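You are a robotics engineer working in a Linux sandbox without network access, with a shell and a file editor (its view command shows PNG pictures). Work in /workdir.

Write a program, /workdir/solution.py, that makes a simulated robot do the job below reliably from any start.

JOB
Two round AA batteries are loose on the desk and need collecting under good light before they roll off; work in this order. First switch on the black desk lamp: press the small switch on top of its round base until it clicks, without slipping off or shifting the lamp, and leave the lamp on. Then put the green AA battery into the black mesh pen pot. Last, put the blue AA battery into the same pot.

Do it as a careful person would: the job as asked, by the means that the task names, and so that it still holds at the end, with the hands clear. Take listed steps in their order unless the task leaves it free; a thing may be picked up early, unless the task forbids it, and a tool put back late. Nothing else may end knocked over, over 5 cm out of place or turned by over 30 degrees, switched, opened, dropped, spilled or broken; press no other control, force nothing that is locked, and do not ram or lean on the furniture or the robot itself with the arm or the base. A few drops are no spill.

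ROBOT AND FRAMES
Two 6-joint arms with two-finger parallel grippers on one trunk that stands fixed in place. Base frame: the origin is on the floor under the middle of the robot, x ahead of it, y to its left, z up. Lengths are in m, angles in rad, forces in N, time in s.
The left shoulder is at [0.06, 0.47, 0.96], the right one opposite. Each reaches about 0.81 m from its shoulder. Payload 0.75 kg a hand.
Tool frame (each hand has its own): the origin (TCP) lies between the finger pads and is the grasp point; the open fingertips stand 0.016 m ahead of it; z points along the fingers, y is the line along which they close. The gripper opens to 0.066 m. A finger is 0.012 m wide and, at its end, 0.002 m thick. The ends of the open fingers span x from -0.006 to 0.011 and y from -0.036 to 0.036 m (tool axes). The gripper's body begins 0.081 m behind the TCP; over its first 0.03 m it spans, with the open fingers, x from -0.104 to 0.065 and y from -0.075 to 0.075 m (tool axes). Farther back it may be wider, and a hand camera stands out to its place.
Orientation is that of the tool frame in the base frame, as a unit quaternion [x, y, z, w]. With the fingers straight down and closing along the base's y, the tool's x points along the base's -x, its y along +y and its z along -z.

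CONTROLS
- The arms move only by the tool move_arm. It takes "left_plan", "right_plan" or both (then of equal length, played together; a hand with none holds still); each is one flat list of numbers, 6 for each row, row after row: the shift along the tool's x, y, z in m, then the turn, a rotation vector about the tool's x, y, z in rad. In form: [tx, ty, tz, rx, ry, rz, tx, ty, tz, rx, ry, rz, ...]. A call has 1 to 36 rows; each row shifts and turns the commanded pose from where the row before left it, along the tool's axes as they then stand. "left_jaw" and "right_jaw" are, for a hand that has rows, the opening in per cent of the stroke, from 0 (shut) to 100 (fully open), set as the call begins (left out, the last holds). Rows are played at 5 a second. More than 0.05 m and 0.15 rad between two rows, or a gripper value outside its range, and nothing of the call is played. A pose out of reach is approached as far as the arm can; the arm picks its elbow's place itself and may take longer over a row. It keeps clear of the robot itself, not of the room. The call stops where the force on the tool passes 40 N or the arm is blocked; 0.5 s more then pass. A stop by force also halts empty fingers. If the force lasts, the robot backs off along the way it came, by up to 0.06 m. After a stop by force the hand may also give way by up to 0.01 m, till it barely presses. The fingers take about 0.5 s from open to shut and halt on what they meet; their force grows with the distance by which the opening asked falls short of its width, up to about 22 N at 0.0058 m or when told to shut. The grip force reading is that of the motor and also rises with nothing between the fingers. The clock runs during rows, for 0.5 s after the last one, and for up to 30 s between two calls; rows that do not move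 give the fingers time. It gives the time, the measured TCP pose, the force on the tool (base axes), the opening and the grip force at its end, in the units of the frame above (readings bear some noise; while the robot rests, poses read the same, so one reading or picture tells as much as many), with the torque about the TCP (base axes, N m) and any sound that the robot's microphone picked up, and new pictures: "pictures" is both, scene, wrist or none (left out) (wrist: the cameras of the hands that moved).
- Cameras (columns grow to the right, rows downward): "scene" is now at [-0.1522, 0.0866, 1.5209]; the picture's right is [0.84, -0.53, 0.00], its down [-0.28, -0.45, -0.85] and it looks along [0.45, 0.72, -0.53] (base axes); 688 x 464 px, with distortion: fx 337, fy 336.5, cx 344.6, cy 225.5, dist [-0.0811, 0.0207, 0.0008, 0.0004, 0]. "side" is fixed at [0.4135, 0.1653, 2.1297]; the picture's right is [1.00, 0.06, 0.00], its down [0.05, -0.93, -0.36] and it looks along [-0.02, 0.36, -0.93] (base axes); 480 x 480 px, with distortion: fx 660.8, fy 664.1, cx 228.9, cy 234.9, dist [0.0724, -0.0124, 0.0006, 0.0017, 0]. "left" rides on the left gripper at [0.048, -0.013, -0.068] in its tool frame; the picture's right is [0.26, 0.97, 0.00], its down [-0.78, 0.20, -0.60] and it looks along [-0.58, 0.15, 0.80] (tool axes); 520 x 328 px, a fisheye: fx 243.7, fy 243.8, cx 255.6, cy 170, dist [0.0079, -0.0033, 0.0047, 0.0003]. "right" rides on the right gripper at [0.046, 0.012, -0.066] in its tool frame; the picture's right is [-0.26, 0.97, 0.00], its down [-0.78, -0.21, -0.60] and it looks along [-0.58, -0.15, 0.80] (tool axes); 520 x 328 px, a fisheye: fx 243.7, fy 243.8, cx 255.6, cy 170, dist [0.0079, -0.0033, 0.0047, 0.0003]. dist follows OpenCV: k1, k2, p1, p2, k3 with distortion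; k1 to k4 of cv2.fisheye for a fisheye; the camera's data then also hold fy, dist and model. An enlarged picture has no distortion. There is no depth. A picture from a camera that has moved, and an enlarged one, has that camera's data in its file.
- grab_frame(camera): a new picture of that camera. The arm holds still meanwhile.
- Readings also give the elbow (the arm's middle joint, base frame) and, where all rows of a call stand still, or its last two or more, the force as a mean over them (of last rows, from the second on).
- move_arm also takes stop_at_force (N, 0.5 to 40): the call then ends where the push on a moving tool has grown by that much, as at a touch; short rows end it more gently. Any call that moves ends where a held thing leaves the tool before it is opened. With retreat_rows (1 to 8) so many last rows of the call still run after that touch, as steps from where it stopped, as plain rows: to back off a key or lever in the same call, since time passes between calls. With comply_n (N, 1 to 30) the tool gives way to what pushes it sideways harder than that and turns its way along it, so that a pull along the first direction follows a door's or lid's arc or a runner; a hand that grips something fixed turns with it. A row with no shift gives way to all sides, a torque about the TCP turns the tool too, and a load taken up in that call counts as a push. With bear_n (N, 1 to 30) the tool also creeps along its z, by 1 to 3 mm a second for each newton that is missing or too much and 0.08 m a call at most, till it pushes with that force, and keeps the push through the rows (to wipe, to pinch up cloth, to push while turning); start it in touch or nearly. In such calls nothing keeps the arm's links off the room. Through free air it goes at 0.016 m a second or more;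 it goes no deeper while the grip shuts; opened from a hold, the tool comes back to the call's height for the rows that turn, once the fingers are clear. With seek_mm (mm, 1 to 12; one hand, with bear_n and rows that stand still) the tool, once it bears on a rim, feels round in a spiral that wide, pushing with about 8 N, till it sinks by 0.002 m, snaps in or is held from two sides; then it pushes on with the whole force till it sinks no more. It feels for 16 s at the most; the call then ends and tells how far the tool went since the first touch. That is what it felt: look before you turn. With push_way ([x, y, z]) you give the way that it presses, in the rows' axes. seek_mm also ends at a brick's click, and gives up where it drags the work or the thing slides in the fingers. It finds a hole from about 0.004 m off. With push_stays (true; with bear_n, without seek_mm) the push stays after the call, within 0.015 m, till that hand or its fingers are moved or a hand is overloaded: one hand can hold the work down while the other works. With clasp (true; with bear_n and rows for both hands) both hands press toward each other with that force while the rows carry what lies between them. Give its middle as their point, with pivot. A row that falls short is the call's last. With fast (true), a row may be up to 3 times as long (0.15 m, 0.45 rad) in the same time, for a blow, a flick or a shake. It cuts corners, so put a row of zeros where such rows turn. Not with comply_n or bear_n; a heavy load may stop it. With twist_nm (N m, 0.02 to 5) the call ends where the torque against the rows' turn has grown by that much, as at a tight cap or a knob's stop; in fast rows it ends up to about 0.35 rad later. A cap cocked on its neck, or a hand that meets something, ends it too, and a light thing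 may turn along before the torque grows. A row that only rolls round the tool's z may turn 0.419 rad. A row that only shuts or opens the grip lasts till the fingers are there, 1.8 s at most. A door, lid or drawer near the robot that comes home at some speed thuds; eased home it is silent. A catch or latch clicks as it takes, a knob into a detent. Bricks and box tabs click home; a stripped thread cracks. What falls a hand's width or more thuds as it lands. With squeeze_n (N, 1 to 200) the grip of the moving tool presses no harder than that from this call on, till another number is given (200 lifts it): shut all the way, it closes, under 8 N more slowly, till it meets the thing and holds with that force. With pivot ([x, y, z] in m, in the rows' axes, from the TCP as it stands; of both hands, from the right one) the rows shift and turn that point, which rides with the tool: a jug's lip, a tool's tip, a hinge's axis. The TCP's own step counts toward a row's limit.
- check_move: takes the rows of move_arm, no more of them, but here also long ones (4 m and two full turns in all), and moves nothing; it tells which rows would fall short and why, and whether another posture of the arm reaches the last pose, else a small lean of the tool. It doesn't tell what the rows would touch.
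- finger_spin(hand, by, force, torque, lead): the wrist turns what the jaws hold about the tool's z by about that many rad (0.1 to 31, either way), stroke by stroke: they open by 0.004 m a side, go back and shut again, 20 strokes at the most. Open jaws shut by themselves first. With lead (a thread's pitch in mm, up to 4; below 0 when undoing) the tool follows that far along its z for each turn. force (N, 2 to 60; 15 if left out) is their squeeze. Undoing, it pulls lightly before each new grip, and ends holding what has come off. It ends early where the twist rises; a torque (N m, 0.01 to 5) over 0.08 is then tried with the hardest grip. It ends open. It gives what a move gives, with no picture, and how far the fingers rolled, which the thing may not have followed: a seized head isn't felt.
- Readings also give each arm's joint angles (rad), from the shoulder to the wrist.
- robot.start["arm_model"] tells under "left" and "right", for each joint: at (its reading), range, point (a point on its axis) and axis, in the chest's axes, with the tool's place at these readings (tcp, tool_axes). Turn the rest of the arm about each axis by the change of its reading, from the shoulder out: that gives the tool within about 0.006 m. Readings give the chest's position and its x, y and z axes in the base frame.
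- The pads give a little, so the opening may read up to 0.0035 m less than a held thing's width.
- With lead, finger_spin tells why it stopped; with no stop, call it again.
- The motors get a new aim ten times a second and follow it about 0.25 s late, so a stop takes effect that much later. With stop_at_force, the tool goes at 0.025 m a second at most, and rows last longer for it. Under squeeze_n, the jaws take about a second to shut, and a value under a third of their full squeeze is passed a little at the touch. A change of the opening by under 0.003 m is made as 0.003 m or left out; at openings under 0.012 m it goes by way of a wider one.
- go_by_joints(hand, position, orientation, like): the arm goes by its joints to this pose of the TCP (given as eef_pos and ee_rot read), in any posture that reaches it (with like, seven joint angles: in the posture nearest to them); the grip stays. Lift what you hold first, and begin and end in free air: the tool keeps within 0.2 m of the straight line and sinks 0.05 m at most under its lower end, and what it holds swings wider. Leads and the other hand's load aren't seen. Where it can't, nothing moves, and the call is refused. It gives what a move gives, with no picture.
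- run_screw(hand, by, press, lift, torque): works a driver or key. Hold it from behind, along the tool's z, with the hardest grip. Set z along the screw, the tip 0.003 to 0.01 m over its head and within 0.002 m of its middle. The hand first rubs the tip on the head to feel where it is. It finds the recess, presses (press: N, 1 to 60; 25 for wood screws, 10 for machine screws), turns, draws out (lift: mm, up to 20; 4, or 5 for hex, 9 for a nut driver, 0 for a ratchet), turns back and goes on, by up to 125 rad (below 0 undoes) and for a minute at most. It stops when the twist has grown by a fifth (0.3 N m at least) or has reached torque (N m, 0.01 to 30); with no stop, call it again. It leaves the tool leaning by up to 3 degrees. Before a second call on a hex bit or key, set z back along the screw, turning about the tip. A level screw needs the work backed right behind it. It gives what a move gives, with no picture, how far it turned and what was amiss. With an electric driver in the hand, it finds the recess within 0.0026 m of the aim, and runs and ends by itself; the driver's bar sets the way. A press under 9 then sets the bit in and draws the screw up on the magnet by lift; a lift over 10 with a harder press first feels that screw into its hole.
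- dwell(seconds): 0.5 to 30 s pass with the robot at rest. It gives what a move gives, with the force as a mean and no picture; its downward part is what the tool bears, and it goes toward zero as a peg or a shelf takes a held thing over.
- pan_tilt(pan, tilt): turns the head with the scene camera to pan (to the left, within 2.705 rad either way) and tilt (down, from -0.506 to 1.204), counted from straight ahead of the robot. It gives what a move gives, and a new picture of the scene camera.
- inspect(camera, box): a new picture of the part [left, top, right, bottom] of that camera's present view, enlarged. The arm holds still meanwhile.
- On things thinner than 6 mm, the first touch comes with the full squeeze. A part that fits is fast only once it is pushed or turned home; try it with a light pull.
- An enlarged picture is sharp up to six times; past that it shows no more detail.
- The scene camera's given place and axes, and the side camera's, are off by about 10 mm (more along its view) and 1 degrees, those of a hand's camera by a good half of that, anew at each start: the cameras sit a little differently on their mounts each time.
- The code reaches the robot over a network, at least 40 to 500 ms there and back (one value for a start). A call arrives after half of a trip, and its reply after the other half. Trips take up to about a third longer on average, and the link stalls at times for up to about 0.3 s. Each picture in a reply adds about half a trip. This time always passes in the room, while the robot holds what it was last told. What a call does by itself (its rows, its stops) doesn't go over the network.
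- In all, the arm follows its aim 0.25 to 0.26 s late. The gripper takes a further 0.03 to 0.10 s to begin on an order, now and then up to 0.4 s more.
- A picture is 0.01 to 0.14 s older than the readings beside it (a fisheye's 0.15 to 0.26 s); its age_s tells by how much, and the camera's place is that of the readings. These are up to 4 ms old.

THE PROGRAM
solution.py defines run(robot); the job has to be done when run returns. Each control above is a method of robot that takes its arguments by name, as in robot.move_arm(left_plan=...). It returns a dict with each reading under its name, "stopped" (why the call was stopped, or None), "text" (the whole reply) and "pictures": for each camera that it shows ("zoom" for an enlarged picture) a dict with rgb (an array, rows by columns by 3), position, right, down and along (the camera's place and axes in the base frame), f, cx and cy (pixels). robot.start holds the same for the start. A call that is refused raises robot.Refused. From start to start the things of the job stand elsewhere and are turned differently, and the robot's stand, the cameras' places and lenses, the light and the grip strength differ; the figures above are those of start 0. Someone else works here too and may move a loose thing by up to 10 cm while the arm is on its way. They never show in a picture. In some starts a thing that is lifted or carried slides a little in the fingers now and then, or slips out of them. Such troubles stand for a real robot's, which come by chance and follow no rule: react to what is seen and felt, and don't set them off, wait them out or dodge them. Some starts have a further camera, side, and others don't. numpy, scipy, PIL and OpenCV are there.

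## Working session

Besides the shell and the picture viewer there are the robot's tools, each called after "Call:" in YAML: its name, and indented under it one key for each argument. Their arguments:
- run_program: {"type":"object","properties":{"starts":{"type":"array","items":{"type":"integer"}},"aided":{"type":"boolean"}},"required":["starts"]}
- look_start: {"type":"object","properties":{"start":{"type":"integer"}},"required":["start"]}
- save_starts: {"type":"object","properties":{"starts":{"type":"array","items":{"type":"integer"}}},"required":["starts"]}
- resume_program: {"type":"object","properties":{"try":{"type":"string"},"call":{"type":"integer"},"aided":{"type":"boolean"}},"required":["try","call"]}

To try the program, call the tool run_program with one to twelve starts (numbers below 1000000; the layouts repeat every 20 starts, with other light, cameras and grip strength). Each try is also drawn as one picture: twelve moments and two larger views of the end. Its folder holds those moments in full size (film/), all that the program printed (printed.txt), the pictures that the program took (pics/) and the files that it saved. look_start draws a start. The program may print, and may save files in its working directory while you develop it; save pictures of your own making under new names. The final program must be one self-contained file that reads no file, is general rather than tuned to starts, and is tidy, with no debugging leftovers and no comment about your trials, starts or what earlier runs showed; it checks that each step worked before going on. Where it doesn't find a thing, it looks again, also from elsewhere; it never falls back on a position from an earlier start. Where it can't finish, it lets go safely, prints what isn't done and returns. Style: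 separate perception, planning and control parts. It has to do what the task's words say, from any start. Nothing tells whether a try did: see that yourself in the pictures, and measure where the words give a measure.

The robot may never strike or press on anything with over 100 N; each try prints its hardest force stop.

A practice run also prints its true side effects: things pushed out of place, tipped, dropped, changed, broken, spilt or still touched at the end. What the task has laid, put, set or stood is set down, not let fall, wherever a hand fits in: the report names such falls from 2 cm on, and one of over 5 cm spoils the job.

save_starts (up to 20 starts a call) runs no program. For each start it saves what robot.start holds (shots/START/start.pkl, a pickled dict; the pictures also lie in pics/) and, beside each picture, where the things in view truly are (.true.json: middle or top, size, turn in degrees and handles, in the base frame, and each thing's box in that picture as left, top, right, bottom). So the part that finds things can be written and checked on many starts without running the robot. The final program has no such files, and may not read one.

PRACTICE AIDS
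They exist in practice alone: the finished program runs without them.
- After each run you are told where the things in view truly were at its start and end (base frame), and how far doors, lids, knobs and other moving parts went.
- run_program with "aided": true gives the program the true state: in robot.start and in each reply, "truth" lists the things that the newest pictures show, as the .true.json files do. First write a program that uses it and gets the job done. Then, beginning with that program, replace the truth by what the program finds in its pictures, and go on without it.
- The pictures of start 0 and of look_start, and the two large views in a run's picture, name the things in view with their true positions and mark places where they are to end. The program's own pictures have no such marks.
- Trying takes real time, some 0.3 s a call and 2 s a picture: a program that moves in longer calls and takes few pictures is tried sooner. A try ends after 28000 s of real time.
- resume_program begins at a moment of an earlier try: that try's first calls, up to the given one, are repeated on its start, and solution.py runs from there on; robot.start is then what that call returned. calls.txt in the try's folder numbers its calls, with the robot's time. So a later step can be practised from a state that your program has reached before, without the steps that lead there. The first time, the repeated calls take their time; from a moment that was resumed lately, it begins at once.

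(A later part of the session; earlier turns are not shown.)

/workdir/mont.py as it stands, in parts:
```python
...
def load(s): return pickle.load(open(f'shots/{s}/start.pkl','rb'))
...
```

View /tmp/m_scene_a.png

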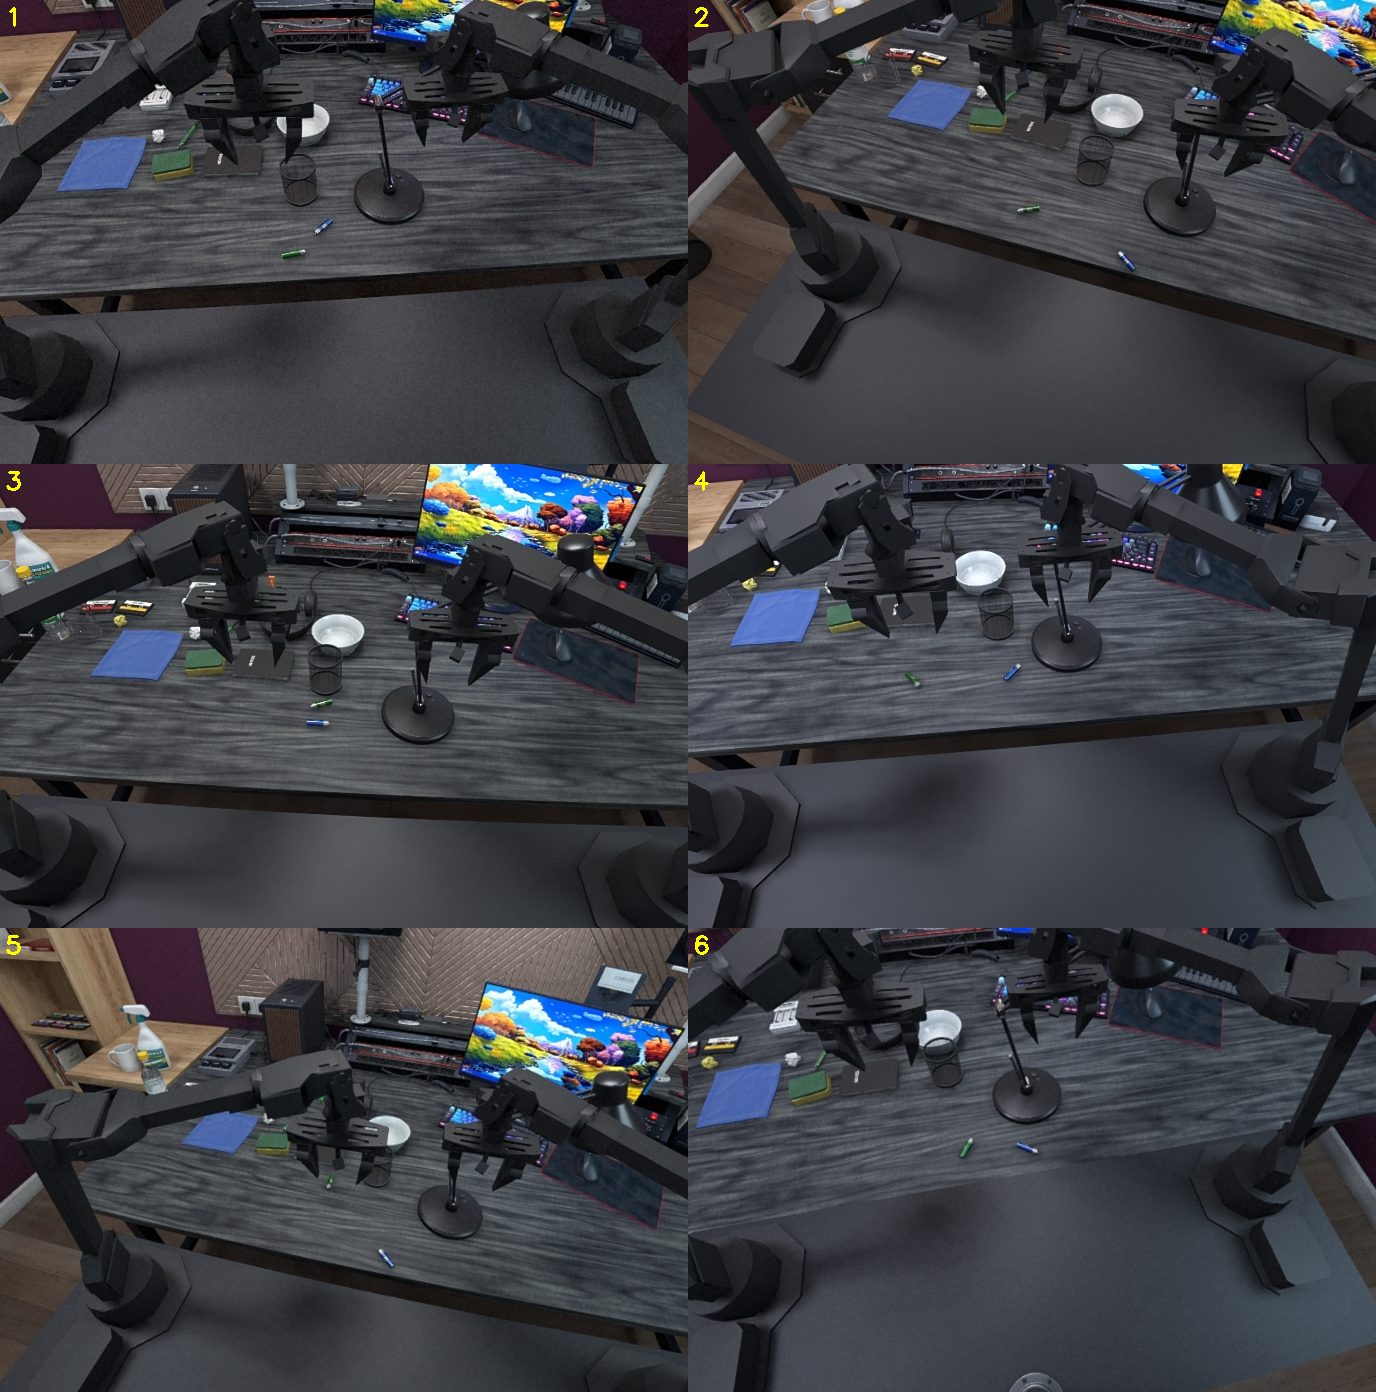

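View /tmp/m_side.png

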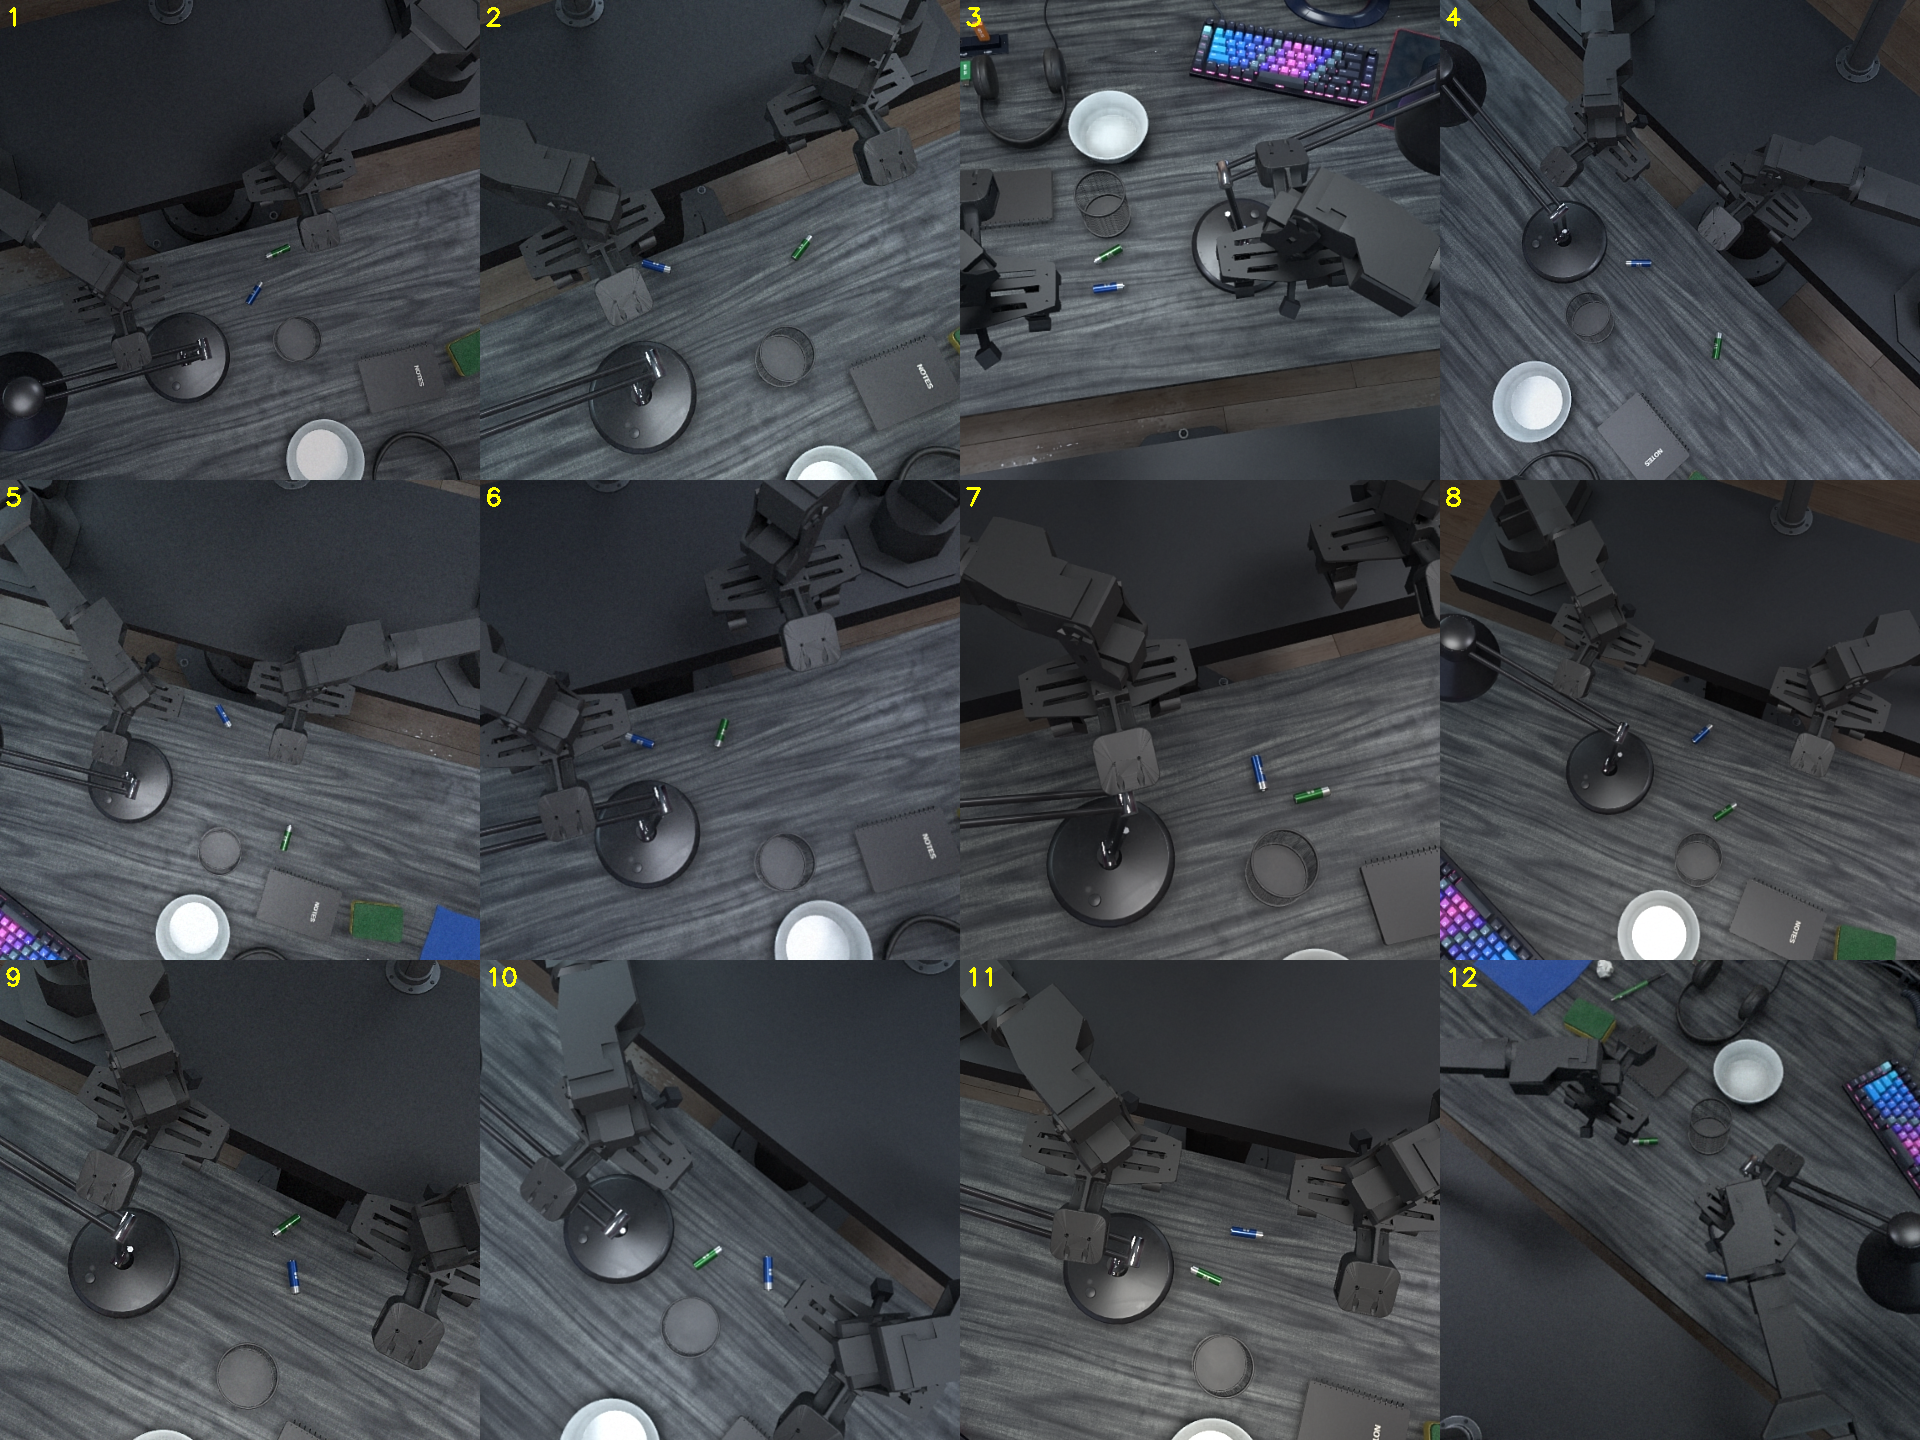

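Call:
save_starts:
  starts: [20,21,22,23,24,25,26,27,28,29,30,31,32,33,34,35,36,37,38,39]

```text
shots/20: start.pkl, pics/000_scene.true.json, pics/000_right.true.json, pics/000_left.true.json, pics/000_side.true.json
shots/21: start.pkl, pics/000_scene.true.json, pics/000_right.true.json, pics/000_left.true.json, pics/000_side.true.json
shots/22: start.pkl, pics/000_scene.true.json, pics/000_right.true.json, pics/000_left.true.json, pics/000_side.true.json
shots/23: start.pkl, pics/000_scene.true.json, pics/000_right.true.json, pics/000_left.true.json, pics/000_side.true.json
shots/24: start.pkl, pics/000_scene.true.json, pics/000_right.true.json, pics/000_left.true.json, pics/000_side.true.json
shots/25: start.pkl, pics/000_scene.true.json, pics/000_right.true.json, pics/000_left.true.json, pics/000_side.true.json
shots/26: start.pkl, pics/000_scene.true.json, pics/000_right.true.json, pics/000_left.true.json, pics/000_side.true.json
shots/27: start.pkl, pics/000_scene.true.json, pics/000_right.true.json, pics/000_left.true.json, pics/000_side.true.json
shots/28: start.pkl, pics/000_scene.true.json, pics/000_right.true.json, pics/000_left.true.json, pics/000_side.true.json
shots/29: start.pkl, pics/000_scene.true.json, pics/000_right.true.json, pics/000_left.true.json, pics/000_side.true.json
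shots/30: start.pkl, pics/000_scene.true.json, pics/000_right.true.json, pics/000_left.true.json, pics/000_side.true.json
shots/31: start.pkl, pics/000_scene.true.json, pics/000_right.true.json, pics/000_left.true.json, pics/000_side.true.json
shots/32: start.pkl, pics/000_scene.true.json, pics/000_right.true.json, pics/000_left.true.json, pics/000_side.true.json
shots/33: start.pkl, pics/000_scene.true.json, pics/000_right.true.json, pics/000_left.true.json, pics/000_side.true.json
shots/34: start.pkl, pics/000_scene.true.json, pics/000_right.true.json, pics/000_left.true.json, pics/000_side.true.json
shots/35: start.pkl, pics/000_scene.true.json, pics/000_right.true.json, pics/000_left.true.json, pics/000_side.true.json
shots/36: start.pkl, pics/000_scene.true.json, pics/000_right.true.json, pics/000_left.true.json, pics/000_side.true.json
shots/37: start.pkl, pics/000_scene.true.json, pics/000_right.true.json, pics/000_left.true.json, pics/000_side.true.json
shots/38: start.pkl, pics/000_scene.true.json, pics/000_right.true.json, pics/000_left.true.json, pics/000_side.true.json
shots/39: start.pkl, pics/000_scene.true.json, pics/000_right.true.json, pics/000_left.true.json, pics/000_side.true.json
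```

Call:
look_start:
  start: 1

```text
clock: 0.0
left_eef_pos: [0.2768, 0.0877, 1.1064]
left_ee_rot: [0.0, 1.0, 0.005, -0.002]
left_force: [0.7, -0.3, 0.3]
left_ft_torque: [0.07, -0.01, 0.01]
left_grip_width: 0.066
left_grasp_force: 0.0
left_joint angles: [1.056, 0.326, 0.0, 0.97, 0.0, 1.855, 1.054]
left_elbow: [0.1349, 0.337, 1.2251]
right_eef_pos: [0.3647, -0.2041, 1.0447]
right_ee_rot: [-0.001, 1.0, -0.002, -0.004]
right_force: [1.4, -0.3, -0.2]
right_ft_torque: [-0.03, -0.06, -0.01]
right_grip_width: 0.066
right_grasp_force: 0.0
right_joint angles: [0.716, 0.159, 0.0, 1.421, 0.003, 1.573, 0.714]
right_elbow: [0.1398, -0.4, 1.247]
chest position: [0.0001, 0.0001, 0.9601]
chest axes: [[1.0, -0.0002, 0.0], [0.0002, 1.0, 0.0], [0.0, 0.0, 1.0]]
head pan, tilt: [-0.072, 0.96]
pictures: runs/003_start1/pics/000_scene.png, runs/003_start1/pics/000_right.png, runs/003_start1/pics/000_left.png, runs/003_start1/pics/000_side.png
```

```bash
cd /workdir; cat > dump2.py <<'E'
import pickle, json, numpy as np
for s in range(20,40):
    d=pickle.load(open(f'shots/{s}/start.pkl','rb'))
    t=json.load(open(f'shots/{s}/pics/000_scene.true.json'))
    print(s,list(d['pictures']), d['left_eef_pos'],d['right_eef_pos'],d['head pan, tilt'],[ (th['name'][-6:],th['centre'][:2]) for th in t['things'] if th['name'] in('desk lamp switch','pen pot')], d['pictures']['scene']['f'],d['pictures']['left']['f'],d['pictures']['scene']['rgb'].shape,d['pictures']['left']['rgb'].shape, d['pictures']['left']['model'])
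E
python3 dump2.py
cat > solution.py <<'E'
import numpy as np
def run(robot):
    s=robot.start
    tr={t['name']:t for t in s['truth']} if isinstance(s['truth'],list) else s['truth']
    print(s['truth'])
    def proj(cam,p):
        d=np.array(p)-cam['position']
        return cam['cx']+cam['f']*(d@cam['right'])/(d@cam['along']),cam['cy']+cam['f']*(d@cam['down'])/(d@cam['along'])
    for c,w in (('scene',55),('side',70)):
        cam=s['pictures'][c]
        for t in s['truth']:
            if t['name'] in('desk lamp switch','pen pot','rechargeable cell'):
                u,v=proj(cam,t['centre'])
                r=robot.inspect(camera=c,box=[int(u-w),int(v-w),int(u+w),int(v+w)])
                print({k:(v if k!='rgb' else v.shape) for k,v in r['pictures']['zoom'].items()})
    print(r['text'])
    r=robot.inspect(camera='scene',box=[250,0,688,300])
    print({k:(v if k!='rgb' else v.shape) for k,v in r['pictures']['zoom'].items()})
    r=robot.inspect(camera='right',box=[100,50,400,328])
    print({k:(v if k!='rgb' else v.shape) for k,v in r['pictures']['zoom'].items()})
    r=robot.inspect(camera='left',box=[100,50,400,328])
    print({k:(v if k!='rgb' else v.shape) for k,v in r['pictures']['zoom'].items()})
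    print(r.keys())
E
```

```text
20 ['scene', 'right', 'left', 'side'] [0.3267, 0.3568, 1.1469] [0.29, -0.0001, 1.0413] [0.782, 0.588] [('switch', [0.632, 0.594]), ('en pot', [0.479, 0.771])] 356.8 243.7 (464, 688, 3) (328, 520, 3) fisheye
21 ['scene', 'right', 'left', 'side'] [0.2761, 0.0898, 1.0853] [0.3107, -0.1694, 1.1109] [-0.188, 0.878] [('switch', [0.517, -0.177]), ('en pot', [0.493, 0.063])] 325.3 243.7 (464, 688, 3) (328, 520, 3) fisheye
22 ['scene', 'right', 'left', 'side'] [0.32, 0.1527, 1.0445] [0.2756, -0.0893, 1.0652] [-0.052, 1.004] [('switch', [0.517, -0.177]), ('en pot', [0.507, 0.075])] 389.7 243.7 (464, 688, 3) (328, 520, 3) fisheye
23 ['scene', 'right', 'left', 'side'] [0.3346, 0.1165, 1.0433] [0.2772, -0.0863, 1.1073] [-0.105, 0.644] [('switch', [0.517, -0.177]), ('en pot', [0.556, 0.074])] 349.1 243.7 (464, 688, 3) (328, 520, 3) fisheye
24 ['scene', 'right', 'left', 'side'] [0.272, 0.1015, 1.0909] [0.2653, -0.1181, 1.0768] [-0.066, 0.796] [('switch', [0.517, -0.177]), ('en pot', [0.536, 0.013])] 297.3 243.7 (464, 688, 3) (328, 520, 3) fisheye
25 ['scene', 'right', 'left', 'side'] [0.3283, 0.133, 1.0441] [0.3312, -0.1251, 1.0431] [-0.232, 0.944] [('switch', [0.517, -0.177]), ('en pot', [0.55, 0.062])] 325.7 243.7 (464, 688, 3) (328, 520, 3) fisheye
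26 ['scene', 'right', 'left', 'side'] [0.3249, 0.1422, 1.0437] [0.2689, -0.1092, 1.082] [0.374, 0.852] [('switch', [0.475, -0.128]), ('en pot', [0.527, 0.088])] 356.5 243.7 (464, 688, 3) (328, 520, 3) fisheye
27 ['scene', 'right', 'left', 'side'] [0.3047, 0.1808, 1.0685] [0.3308, -0.1266, 1.0428] [-0.154, 1.026] [('switch', [0.467, -0.177]), ('en pot', [0.493, 0.059])] 318.8 243.7 (464, 688, 3) (328, 520, 3) fisheye
28 ['scene', 'right', 'left', 'side'] [0.3347, 0.1167, 1.0435] [0.3629, -0.2072, 1.0445] [-0.049, 0.873] [('switch', [0.467, -0.177]), ('en pot', [0.522, 0.072])] 308.3 243.7 (464, 688, 3) (328, 520, 3) fisheye
29 ['scene', 'right', 'left', 'side'] [0.3275, 0.1354, 1.044] [0.3037, -0.1826, 1.0779] [-0.122, 0.911] [('switch', [0.467, -0.227]), ('en pot', [0.488, 0.041])] 377.7 243.7 (464, 688, 3) (328, 520, 3) fisheye
30 ['scene', 'right', 'left', 'side'] [0.3191, 0.153, 1.0438] [0.3374, -0.107, 1.0425] [-0.344, 0.778] [('switch', [0.467, -0.127]), ('en pot', [0.46, 0.082])] 310.7 243.7 (464, 688, 3) (328, 520, 3) fisheye
31 ['scene', 'right', 'left', 'side'] [0.3051, 0.1808, 1.1208] [0.3397, -0.0985, 1.0432] [-0.145, 1.056] [('switch', [0.467, -0.127]), ('en pot', [0.52, 0.084])] 304.2 243.7 (464, 688, 3) (328, 520, 3) fisheye
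32 ['scene', 'right', 'left', 'side'] [0.3266, 0.1373, 1.044] [0.3578, -0.2137, 1.0452] [0.178, 0.935] [('switch', [0.467, -0.177]), ('en pot', [0.514, 0.036])] 384.2 243.7 (464, 688, 3) (328, 520, 3) fisheye
33 ['scene', 'right', 'left', 'side'] [0.3302, 0.1288, 1.0431] [0.3239, -0.1398, 1.0439] [-0.302, 0.942] [('switch', [0.467, -0.177]), ('en pot', [0.519, 0.006])] 390.8 243.7 (464, 688, 3) (328, 520, 3) fisheye
34 ['scene', 'right', 'left', 'side'] [0.3248, 0.142, 1.0436] [0.2611, -0.1265, 1.0783] [0.202, 0.764] [('switch', [0.467, -0.177]), ('en pot', [0.466, 0.017])] 310.2 243.7 (464, 688, 3) (328, 520, 3) fisheye
35 ['scene', 'right', 'left', 'side'] [0.319, 0.1547, 1.0436] [0.3323, -0.1223, 1.0431] [-0.044, 0.766] [('switch', [0.517, -0.177]), ('en pot', [0.555, 0.069])] 365.2 243.7 (464, 688, 3) (328, 520, 3) fisheye
36 ['scene', 'right', 'left', 'side'] [0.3658, 0.2035, 1.0445] [0.3347, -0.1135, 1.0439] [0.182, 0.887] [('switch', [0.466, -0.077]), ('en pot', [0.454, 0.115])] 359.6 243.7 (464, 688, 3) (328, 520, 3) fisheye
37 ['scene', 'right', 'left', 'side'] [0.2637, 0.1215, 1.0832] [0.3149, -0.1624, 1.0446] [-0.344, 0.941] [('switch', [0.517, -0.177]), ('en pot', [0.534, 0.054])] 399.0 243.7 (464, 688, 3) (328, 520, 3) fisheye
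38 ['scene', 'right', 'left', 'side'] [0.3315, 0.126, 1.0439] [0.2739, -0.096, 1.0773] [0.314, 0.974] [('switch', [0.517, -0.177]), ('en pot', [0.482, 0.057])] 347.0 243.7 (464, 688, 3) (328, 520, 3) fisheye
39 ['scene', 'right', 'left', 'side'] [0.3459, 0.0785, 1.0429] [0.3054, -0.1796, 1.1078] [0.227, 0.99] [('switch', [0.467, -0.177]), ('en pot', [0.432, 0.064])] 401.4 243.7 (464, 688, 3) (328, 520, 3) fisheye
```

Call:
run_program:
  starts: [1]
  aided: true

```text
start 1: the program ran to its end; ended at 2 s after 11 calls; force stops 0; side effects: none; picture: runs/004_start1/film.png
truly, at the start (base frame, m): desk lamp switch middle [0.517, -0.177, 0.782], slid to -0.0 (shut 0.0, open 0.002); rechargeable cell middle [0.32, 0.079, 0.767], turned 99.0 degrees; pen pot middle [0.493, 0.063, 0.809], turned -119.0 degrees; rechargeable cell middle [0.386, 0.014, 0.767], turned -48.0 degrees; desk lamp middle [0.47, -0.249, 0.988], turned 0.0 degrees
truly, at the end (base frame, m): desk lamp switch middle [0.517, -0.177, 0.782], slid to -0.0 (shut 0.0, open 0.002); rechargeable cell middle [0.32, 0.079, 0.767], turned 99.0 degrees; pen pot middle [0.493, 0.063, 0.809], turned -119.0 degrees; rechargeable cell middle [0.386, 0.014, 0.767], turned -48.0 degrees; desk lamp middle [0.47, -0.249, 0.988], turned 0.0 degrees
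truly, parts that move: desk lamp switch slides from 0 (shut) to 2 (open) mm: -0 at the start, -0 to -0 on the way, -0 at the end
 'age_s': 0.09, 'rgb': (459, 688, 3)}
{'position': array([-0.1264, -0.0057,  1.4833]), 'right': array([-0.071 , -0.9975,  0.    ]), 'down': array([-0.817 ,  0.0582, -0.5737]), 'along': array([ 0.5723, -0.0408, -0.819 ]), 'f': 1571.2, 'cx': 546.4, 'cy': 436.0, 'age_s': 0.074, 'rgb': (459, 688, 3)}
{'position': array([-0.1264, -0.0057,  1.4833]), 'right': array([-0.0711, -0.9975,  0.    ]), 'down': array([-0.817 ,  0.0582, -0.5737]), 'along': array([ 0.5723, -0.0408, -0.819 ]), 'f': 1581.4, 'cx': 446.5, 'cy': 244.0, 'age_s': 0.091, 'rgb': (459, 688, 3)}
{'position': array([ 0.4925, -0.0729,  2.0637]), 'right': array([0.2614, 0.9652, 0.    ]), 'down': array([ 0.9501, -0.2573, -0.1766]), 'along': array([-0.1705,  0.0462, -0.9843]), 'f': 2269.8, 'cx': 410.9, 'cy': -252.6, 'age_s': 0.088, 'rgb': (480, 480, 3)}
{'position': array([ 0.4925, -0.0729,  2.0637]), 'right': array([0.2614, 0.9652, 0.    ]), 'down': array([ 0.9501, -0.2573, -0.1766]), 'along': array([-0.1705,  0.0462, -0.9843]), 'f': 2272.6, 'cx': 65.0, 'cy': 198.8, 'age_s': 0.072, 'rgb': (480, 480, 3)}
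{'position': array([ 0.4925, -0.0729,  2.0637]), 'right': array([0.2614, 0.9652, 0.    ]), 'down': array([ 0.9501, -0.2573, -0.1766]), 'along': array([-0.1705,  0.0462, -0.9843]), 'f': 2273.8, 'cx': 3.3, 'cy': -97.8, 'age_s': 0.079, 'rgb': (480, 480, 3)}
{'position': array([ 0.4925, -0.0729,  2.0637]), 'right': array([0.2614, 0.9652, 0.    ]), 'down': array([ 0.9501, -0.2573, -0.1766]), 'along': array([-0.1705,  0.0462, -0.9843]), 'f': 2268.5, 'cx': 143.9, 'cy': 59.2, 'age_s': 0.096, 'rgb': (480, 480, 3)}
3.43 times; it has an f, cx and cy of its own
{'position': array([-0.1264, -0.0057,  1.4833]), 'right': array([-0.0711, -0.9975,  0.    ]), 'down': array([-0.817 ,  0.0582, -0.5737]), 'along': array([ 0.5723, -0.0408, -0.819 ]), 'f': 543.2, 'cx': 150.6, 'cy': 346.5, 'age_s': 0.08, 'rgb': (459, 688, 3)}
{'position': array([ 0.3176, -0.1913,  1.1133]), 'right': array([ 0.2536,  0.9673, -0.0052]), 'down': array([ 0.7822, -0.2019,  0.5893]), 'along': array([ 0.569 , -0.1535, -0.8079]), 'f': 306.8, 'cx': 273.1, 'cy': 217.9, 'age_s': 0.212, 'rgb': (520, 520, 3)}
{'position': array([0.2287, 0.0746, 1.1745]), 'right': array([-0.2554,  0.9668,  0.0116]), 'down': array([0.7796, 0.1987, 0.5939]), 'along': array([ 0.5718,  0.1607, -0.8045]), 'f': 306.8, 'cx': 273.1, 'cy': 217.9, 'age_s': 0.189, 'rgb': (520, 520, 3)}
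dict_keys(['stopped', 'text', '1.26 times; it has an f, cx and cy of its own', 'truth', 'pictures'])
```

```bash
cd /workdir; ls runs/004_start1 runs/004_start1/*/; cat runs/004_start1/calls.txt | cut -c1-300; head -c 2500 runs/004_start1/printed.txt; cat > tile.py <<'E'
import sys, cv2, numpy as np
def tile(files,out,cols=3,h=None,label=True):
    ims=[cv2.imread(f) if isinstance(f,str) else f for f in files]
    if h: ims=[cv2.resize(i,(int(i.shape[1]*h/i.shape[0]),h),interpolation=cv2.INTER_AREA if h<i.shape[0] else cv2.INTER_CUBIC) for i in ims]
    H=max(i.shape[0] for i in ims); W=max(i.shape[1] for i in ims)
    rows=(len(ims)+cols-1)//cols
    o=np.zeros((rows*H,cols*W,3),np.uint8)
    for k,i in enumerate(ims):
        r,c=divmod(k,cols); o[r*H:r*H+i.shape[0],c*W:c*W+i.shape[1]]=i
        if label and isinstance(files[k],str):
            p=files[k].split('/'); cv2.putText(o,(p[-3]+' ' if len(p)>2 else '')+p[-1],(c*W+3,r*H+14),0,0.45,(0,255,255),1)
    cv2.imwrite(out,o)
if __name__=='__main__':
    tile(sys.argv[4:],sys.argv[1],int(sys.argv[2]),int(sys.argv[3]) or None)
E
python3 tile.py /tmp/t.png 3 0 $(ls runs/004_start1/pics/*zoom*.png | sed -n '1p;3p;4p;5p;9p;10p')
```

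```text
runs/004_start1:
calls.txt
film
film.png
pics
printed.txt
solution.py

runs/004_start1/film/:
00_0s.png
01_0s.png
02_0s.png
03_0s.png
04_0s.png
05_0s.png
06_2s.png
07_2s.png
08_2s.png
09_2s.png
10_2s.png
11_2s.png

runs/004_start1/pics/:
000_left.json
000_left.png
000_right.json
000_right.png
000_scene.json
000_scene.png
000_side.json
000_side.png
001_zoom.json
001_zoom.png
002_zoom.json
002_zoom.png
003_zoom.json
003_zoom.png
004_zoom.json
004_zoom.png
005_zoom.json
005_zoom.png
006_zoom.json
006_zoom.png
007_zoom.json
007_zoom.png
008_zoom.json
008_zoom.png
009_zoom.json
009_zoom.png
010_zoom.json
010_zoom.png
011_zoom.json
011_zoom.png
1 0.1 s inspect
2 0.2 s inspect
3 0.4 s inspect
4 0.5 s inspect
5 0.7 s inspect
6 0.8 s inspect
7 1.0 s inspect
8 1.1 s inspect
9 1.3 s inspect
10 1.4 s inspect
11 1.6 s inspect
[{'name': 'desk lamp switch', 'centre': [0.517, -0.177, 0.782], 'handles': [[0.517, -0.177, 0.785]], 'moves': 'slides', 'axis': [0.0, 0.0, -1.0], 'now': -0.0, 'shut_open': [0.0, 0.002]}, {'name': 'rechargeable cell', 'centre': [0.32, 0.079, 0.767], 'size': [0.05, 0.014, 0.015], 'yaw': 99.0, 'tilt': 0, 'foot_top_z': [0.76, 0.774]}, {'name': 'pen pot', 'centre': [0.493, 0.063, 0.809], 'size': [0.08, 0.08, 0.098], 'yaw': -119.0, 'tilt': 0, 'foot_top_z': [0.76, 0.858]}, {'name': 'rechargeable cell', 'centre': [0.386, 0.014, 0.767], 'size': [0.05, 0.014, 0.015], 'yaw': -48.0, 'tilt': 0, 'foot_top_z': [0.76, 0.774]}, {'name': 'desk lamp', 'centre': [0.47, -0.249, 0.988], 'size': [0.17, 0.374, 0.456], 'yaw': 0.0, 'tilt': 0, 'foot_top_z': [0.76, 1.216]}]
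{'position': array([-0.1264, -0.0057,  1.4833]), 'right': array([-0.0711, -0.9975,  0.    ]), 'down': array([-0.817 ,  0.0582, -0.5737]), 'along': array([ 0.5723, -0.0408, -0.819 ]), 'f': 1568.6, 'cx': 138.4, 'cy': 456.3, 'age_s': 0.086, 'rgb': (459, 688, 3)}
{'position': array([-0.1264, -0.0057,  1.4833]), 'right': array([-0.071 , -0.9975,  0.    ]), 'down': array([-0.817 ,  0.0582, -0.5737]), 'along': array([ 0.5723, -0.0408, -0.819 ]), 'f': 1576.2, 'cx': 567.3, 'cy': 135.3, 'age_s': 0.09, 'rgb': (459, 688, 3)}
{'position': array([-0.1264, -0.0057,  1.4833]), 'right': array([-0.071 , -0.9975,  0.    ]), 'down': array([-0.817 ,  0.0582, -0.5737]), 'along': array([ 0.5723, -0.0408, -0.819 ]), 'f': 1571.2, 'cx': 546.4, 'cy': 436.0, 'age_s': 0.074, 'rgb': (459, 688, 3)}
{'position': array([-0.1264, -0.0057,  1.4833]), 'right': array([-0.0711, -0.9975,  0.    ]), 'down': array([-0.817 ,  0.0582, -0.5737]), 'along': array([ 0.5723, -0.0408, -0.819 ]), 'f': 1581.4, 'cx': 446.5, 'cy': 244.0, 'age_s': 0.091, 'rgb': (459, 688, 3)}
{'position': array([ 0.4925, -0.0729,  2.0637]), 'right': array([0.2614, 0.9652, 0.    ]), 'down': array([ 0.9501, -0.2573, -0.1766]), 'along': array([-0.1705,  0.0462, -0.9843]), 'f': 2269.8, 'cx': 410.9, 'cy': -252.6, 'age_s': 0.088, 'rgb': (480, 480, 3)}
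{'position': array([ 0.4925, -0.0729,  2.0637]), 'right': array([0.2614, 0.9652, 0.    ]), 'down': array([ 0.9501, -0.2573, -0.1766]), 'along': array([-0.1705,  0.0462, -0.9843]), 'f': 2272.6, 'cx': 65.0, 'cy': 198.8, 'age_s': 0.072, 'rgb': (480, 480, 3)}
{'position': array([ 0.4925, -0.0729,  2.0637]), 'right': array([0.2614, 0.9652, 0.    ]), 'down': array([ 0.9501, -0.2573, -0.1766]), 'along': array([-0.1705,  0.0462, -0.9843]), 'f': 2273.
```

View /tmp/t.png

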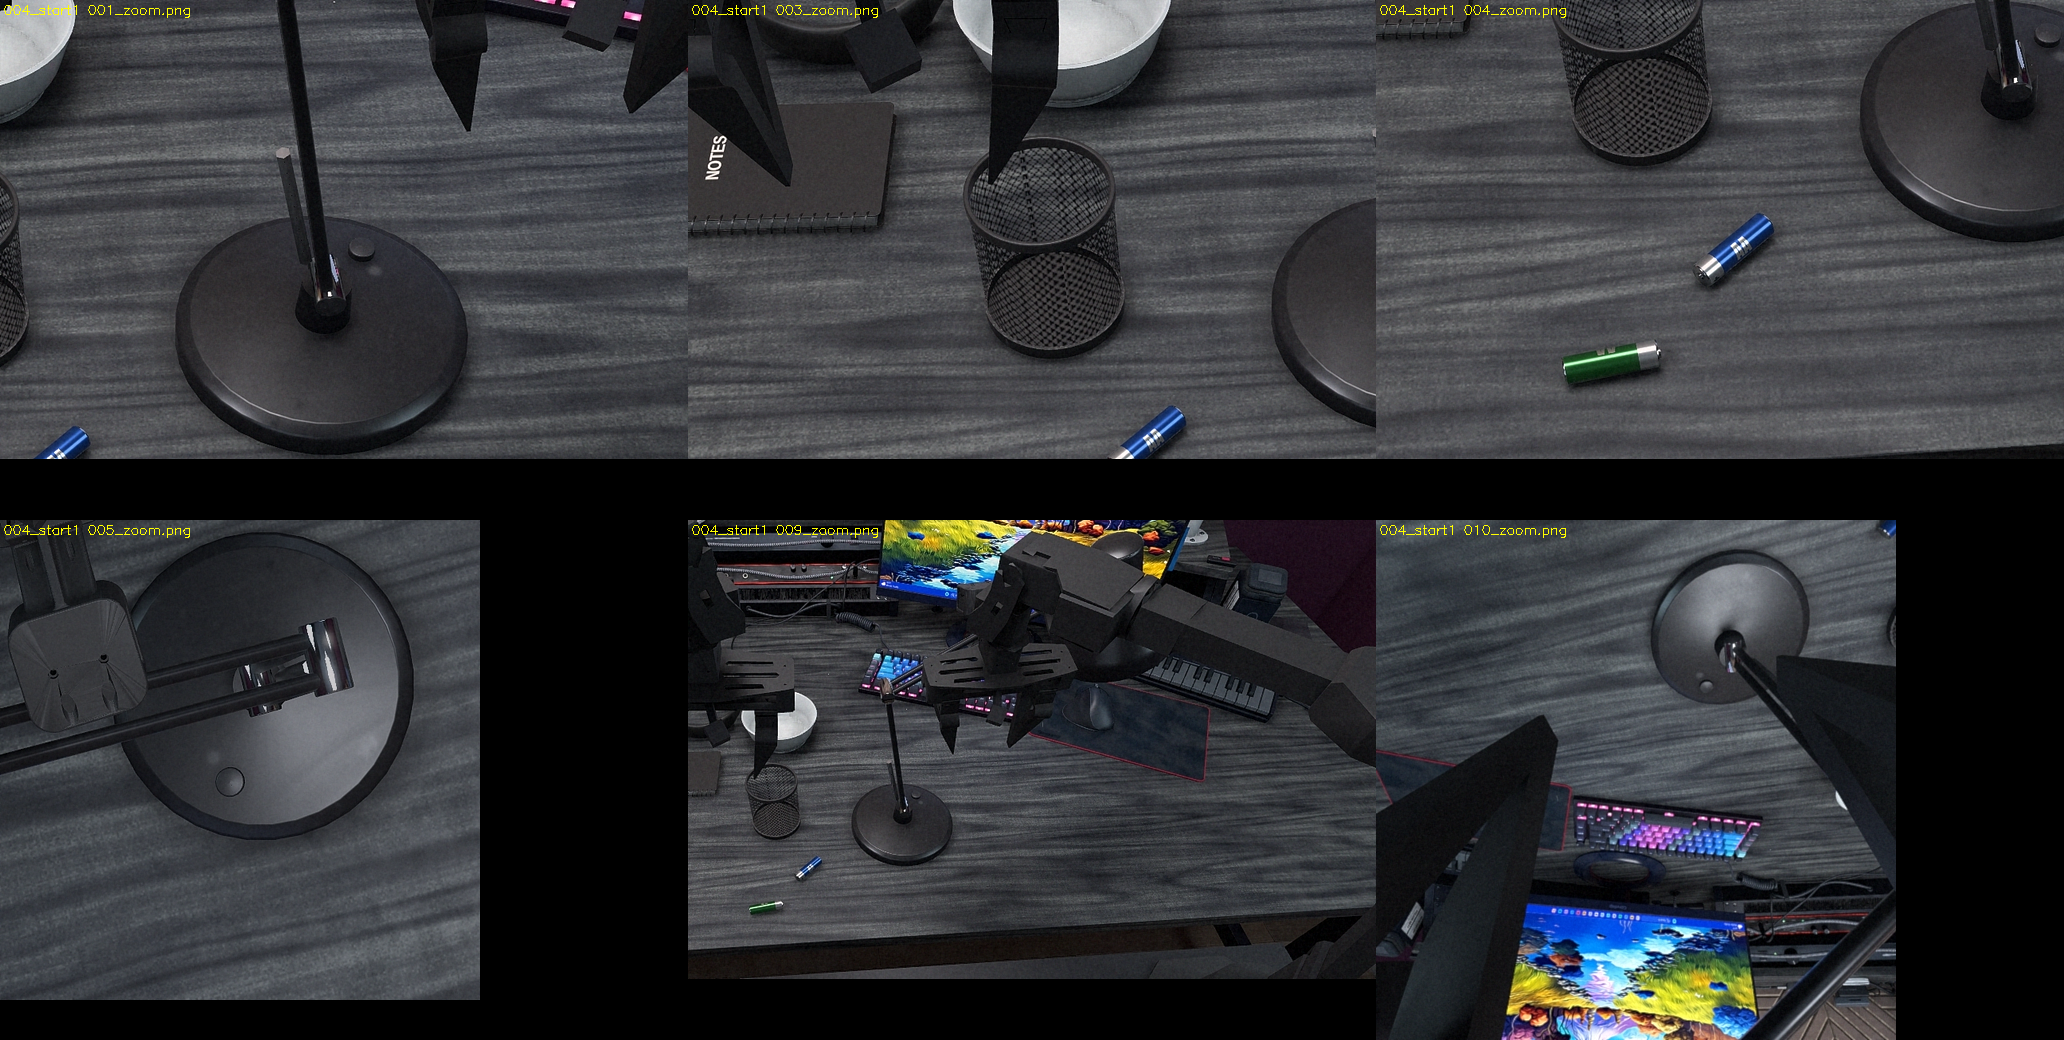

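```bash
cd /workdir; cat > base_exp.py <<'E'
import numpy as np, pickle
from scipy.spatial.transform import Rotation as Rot
np.set_printoptions(precision=4,suppress=True,linewidth=200)
DOWN=np.diag([-1.,1,-1])
def Rz(a): return Rot.from_rotvec([0,0,a]).as_matrix()
def Ry(a): return Rot.from_rotvec([0,a,0]).as_matrix()
class X:
    def __init__(s,robot):
        s.r=robot; s.last=dict(robot.start); s.log=[]
        s.cmd={h:s.pose(h) for h in('left','right')}
    def pose(s,h): return np.array(s.last[h+'_eef_pos']),Rot.from_quat(s.last[h+'_ee_rot']).as_matrix()
    def rows(s,p0,R0,p1,R1,step=0.03,turn=0.12):
        rv=Rot.from_matrix(R0.T@R1).as_rotvec()
        n=int(max(1,np.ceil(np.linalg.norm(p1-p0)/step),np.ceil(np.linalg.norm(rv)/turn)))
        out=[];R=R0
        for i in range(n):
            out+=list(R.T@(p1-p0)/n)+list(rv/n); R=R@Rot.from_rotvec(rv/n).as_matrix()
        return [float(x) for x in out]
    def go(s,h,p,R=None,jaw=None,step=0.03,hold=0,**k):
        p0,R0=s.cmd[h]; R=R0 if R is None else R; p=np.array(p,float)
        a={h+'_plan':s.rows(p0,R0,p,R,step)+[0.]*6*hold}
        if jaw is not None: a[h+'_jaw']=jaw
        r=s.r.move_arm(**a,**k); s.last.update(r); s.cmd[h]=(p,R)
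        pm,Rm=s.pose(h)
        print(h,'cmd',p,'err mm',((pm-p)*1000).round(1),'rot deg',np.degrees(Rot.from_matrix(Rm@R.T).as_rotvec()).round(2),'F',r.get(h+'_force'),'w',r.get(h+'_grip_width'),r['stopped'],'t',r['clock'])
        s.log.append(('go',h,p,R,{k:v for k,v in r.items()}))
        return r
    def rec(s,tag,r): s.log.append((tag,dict(s.last),r)); return r
    def save(s): pickle.dump(s.log,open('log.pkl','wb'))
E
cat base_exp.py > solution.py; cat >> solution.py <<'E'
def run(robot):
    x=X(robot)
    p,R=x.pose('right')
    r=x.go('right',p+[-0.1,0,0.0],DOWN); print(r['text'])
    for i in range(3): x.go('right',x.cmd['right'][0])
    x.go('right',[0.24,-0.47,1.08],DOWN)
    x.go('left',[0.28,0.47,1.08],DOWN)
    r=robot.pan_tilt(pan=-0.2,tilt=0.72); print(r['text'])
    x.rec('z',robot.inspect(camera='scene',box=[200,60,560,300]))
    x.rec('z',robot.inspect(camera='side',box=[0,240,240,480]))
    x.go('left',[0.33,0.1,0.95],DOWN,pictures='wrist')
    for d in ([0.005,0,0],[0.005,0,0],[-0.005,0,0],[-0.005,0,0],[0,0.005,0],[0,0.005,0],[0,-0.005,0],[0,-0.005,0],[0,0,0.005],[0,0,0.005],[0,0,-0.005],[0,0,-0.005]):
        x.go('left',x.cmd['left'][0]+d)
    r=robot.dwell(seconds=2); print(r['text'])
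    x.go('left',x.cmd['left'][0],jaw=0,hold=4,pictures='wrist')
    x.rec('z',robot.inspect(camera='scene',box=[100,130,280,300]))
    x.go('left',x.cmd['left'][0],Rz(-np.pi/2)@DOWN,jaw=22,hold=4,pictures='wrist')
    x.rec('z',robot.inspect(camera='scene',box=[100,130,280,300]))
    print(robot.check_move(left_plan=[0,0,0.1,0,0,0, -0.6,0,0,0,0,0]))
    x.save()
E
```

```text
(no output)
```

Call:
run_program:
  starts: [1]
  aided: true

```text
start 1: the program ran to its end; ended at 33 s after 28 calls; force stops 0; side effects: none; picture: runs/005_start1/film.png
truly, at the start (base frame, m): desk lamp switch middle [0.517, -0.177, 0.782], slid to -0.0 (shut 0.0, open 0.002); rechargeable cell middle [0.32, 0.079, 0.767], turned 99.0 degrees; pen pot middle [0.493, 0.063, 0.809], turned -119.0 degrees; rechargeable cell middle [0.386, 0.014, 0.767], turned -48.0 degrees; desk lamp middle [0.47, -0.249, 0.988], turned 0.0 degrees
truly, at the end (base frame, m): desk lamp switch middle [0.517, -0.177, 0.782], slid to -0.0 (shut 0.0, open 0.002); rechargeable cell middle [0.32, 0.079, 0.767], turned 99.0 degrees; pen pot middle [0.493, 0.063, 0.809], turned -119.0 degrees; rechargeable cell middle [0.386, 0.014, 0.767], turned -48.0 degrees; desk lamp middle [0.47, -0.249, 0.988], turned 0.0 degrees; notebook middle [0.61, 0.24, 0.766], turned -2.0 degrees; water bowl middle [0.71, 0.053, 0.786], turned -90.0 degrees; sponge middle [0.6, 0.39, 0.776]
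truly, parts that move: desk lamp switch slides from 0 (shut) to 2 (open) mm: -0 at the start, -0 to -0 on the way, -0 at the end
, -5.88, 4.96]
left_ft_torque: [0.28, 0.31, -0.03]
left_grip_width: 0.066
left_grasp_force: 0.2
left_joint angles: [0.935, 0.375, 0.0, 1.41, 0.007, 1.354, 0.934]
left_elbow: [0.158, 0.3369, 1.217]
right_eef_pos: [0.2398, -0.4692, 1.0804]
right_ee_rot: [0.002, 1.0, 0.007, 0.0]
right_force: [5.0, -0.6, 0.2]
right_mean force: [4.74, 0.4, 0.44]
right_ft_torque: [-0.02, -0.11, -0.03]
right_grip_width: 0.066
right_grasp_force: 0.1
right_joint angles: [-0.012, -0.592, 0.0, 2.035, 0.014, 1.698, -0.007]
right_elbow: [-0.0579, -0.4691, 1.242]
chest position: [0.0001, 0.0001, 0.9601]
chest axes: [[1.0, 0.0, 0.0], [0.0, 1.0, 0.0], [0.0, 0.0, 1.0]]
head pan, tilt: [-0.201, 0.719]
left cmd [0.33 0.1  0.95] err mm [1.3 0.1 2.3] rot deg [-0.11 -0.11  0.  ] F [5.1, -4.7, 3.9] w 0.0 None t 28.6
left cmd [0.33 0.1  0.95] err mm [ 0.9  0.1 -0.3] rot deg [-0.24 -0.08  0.32] F [5.2, -8.4, 4.9] w 0.015 None t 33.0
{'stopped': None, 'text': 'left hand would fall short: row 2 (row 2: joint 2 at its end (1 is at the shoulder); short by 0.433 m and 0.0 rad; no clear posture reaches the last pose from here)', 'left hand would fall short': 'row 2 (row 2: joint 2 at its end (1 is at the shoulder); short by 0.433 m and 0.0 rad; no clear posture reaches the last pose from here)', 'truth': [{'name': 'desk lamp switch', 'centre': [0.517, -0.177, 0.782], 'handles': [[0.517, -0.177, 0.785]], 'moves': 'slides', 'axis': [0.0, 0.0, -1.0], 'now': -0.0, 'shut_open': [0.0, 0.002]}, {'name': 'rechargeable cell', 'centre': [0.32, 0.079, 0.767], 'size': [0.05, 0.014, 0.015], 'yaw': 99.0, 'tilt': 0, 'foot_top_z': [0.76, 0.774]}, {'name': 'pen pot', 'centre': [0.493, 0.063, 0.809], 'size':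 [0.08, 0.08, 0.098], 'yaw': -119.0, 'tilt': 0, 'foot_top_z': [0.76, 0.858]}, {'name': 'rechargeable cell', 'centre': [0.386, 0.014, 0.767], 'size': [0.05, 0.014, 0.015], 'yaw': -48.0, 'tilt': 0, 'foot_top_z': [0.76, 0.774]}, {'name': 'desk lamp', 'centre': [0.47, -0.249, 0.988], 'size': [0.17, 0.374, 0.456], 'yaw': 0.0, 'tilt': 0, 'foot_top_z': [0.76, 1.216]}, {'name': 'notebook', 'centre': [0.61, 0.24, 0.766], 'size': [0.105, 0.148, 0.013], 'yaw': -2.0, 'tilt': 0, 'foot_top_z': [0.76, 0.773]}, {'name': 'water bowl', 'centre': [0.71, 0.053, 0.786], 'size': [0.14, 0.136, 0.051], 'yaw': -90.0, 'tilt': 0, 'foot_top_z': [0.76, 0.811]}, {'name': 'sponge', 'centre': [0.6, 0.39, 0.776], 'corners': [[0.637, 0.351, 0.763], [0.622, 0.439, 0.763], [0.563, 0.429, 0.763], [0.578, 0.341, 0.777]], 'top_z': 0.792}], 'pictures': {}}
```

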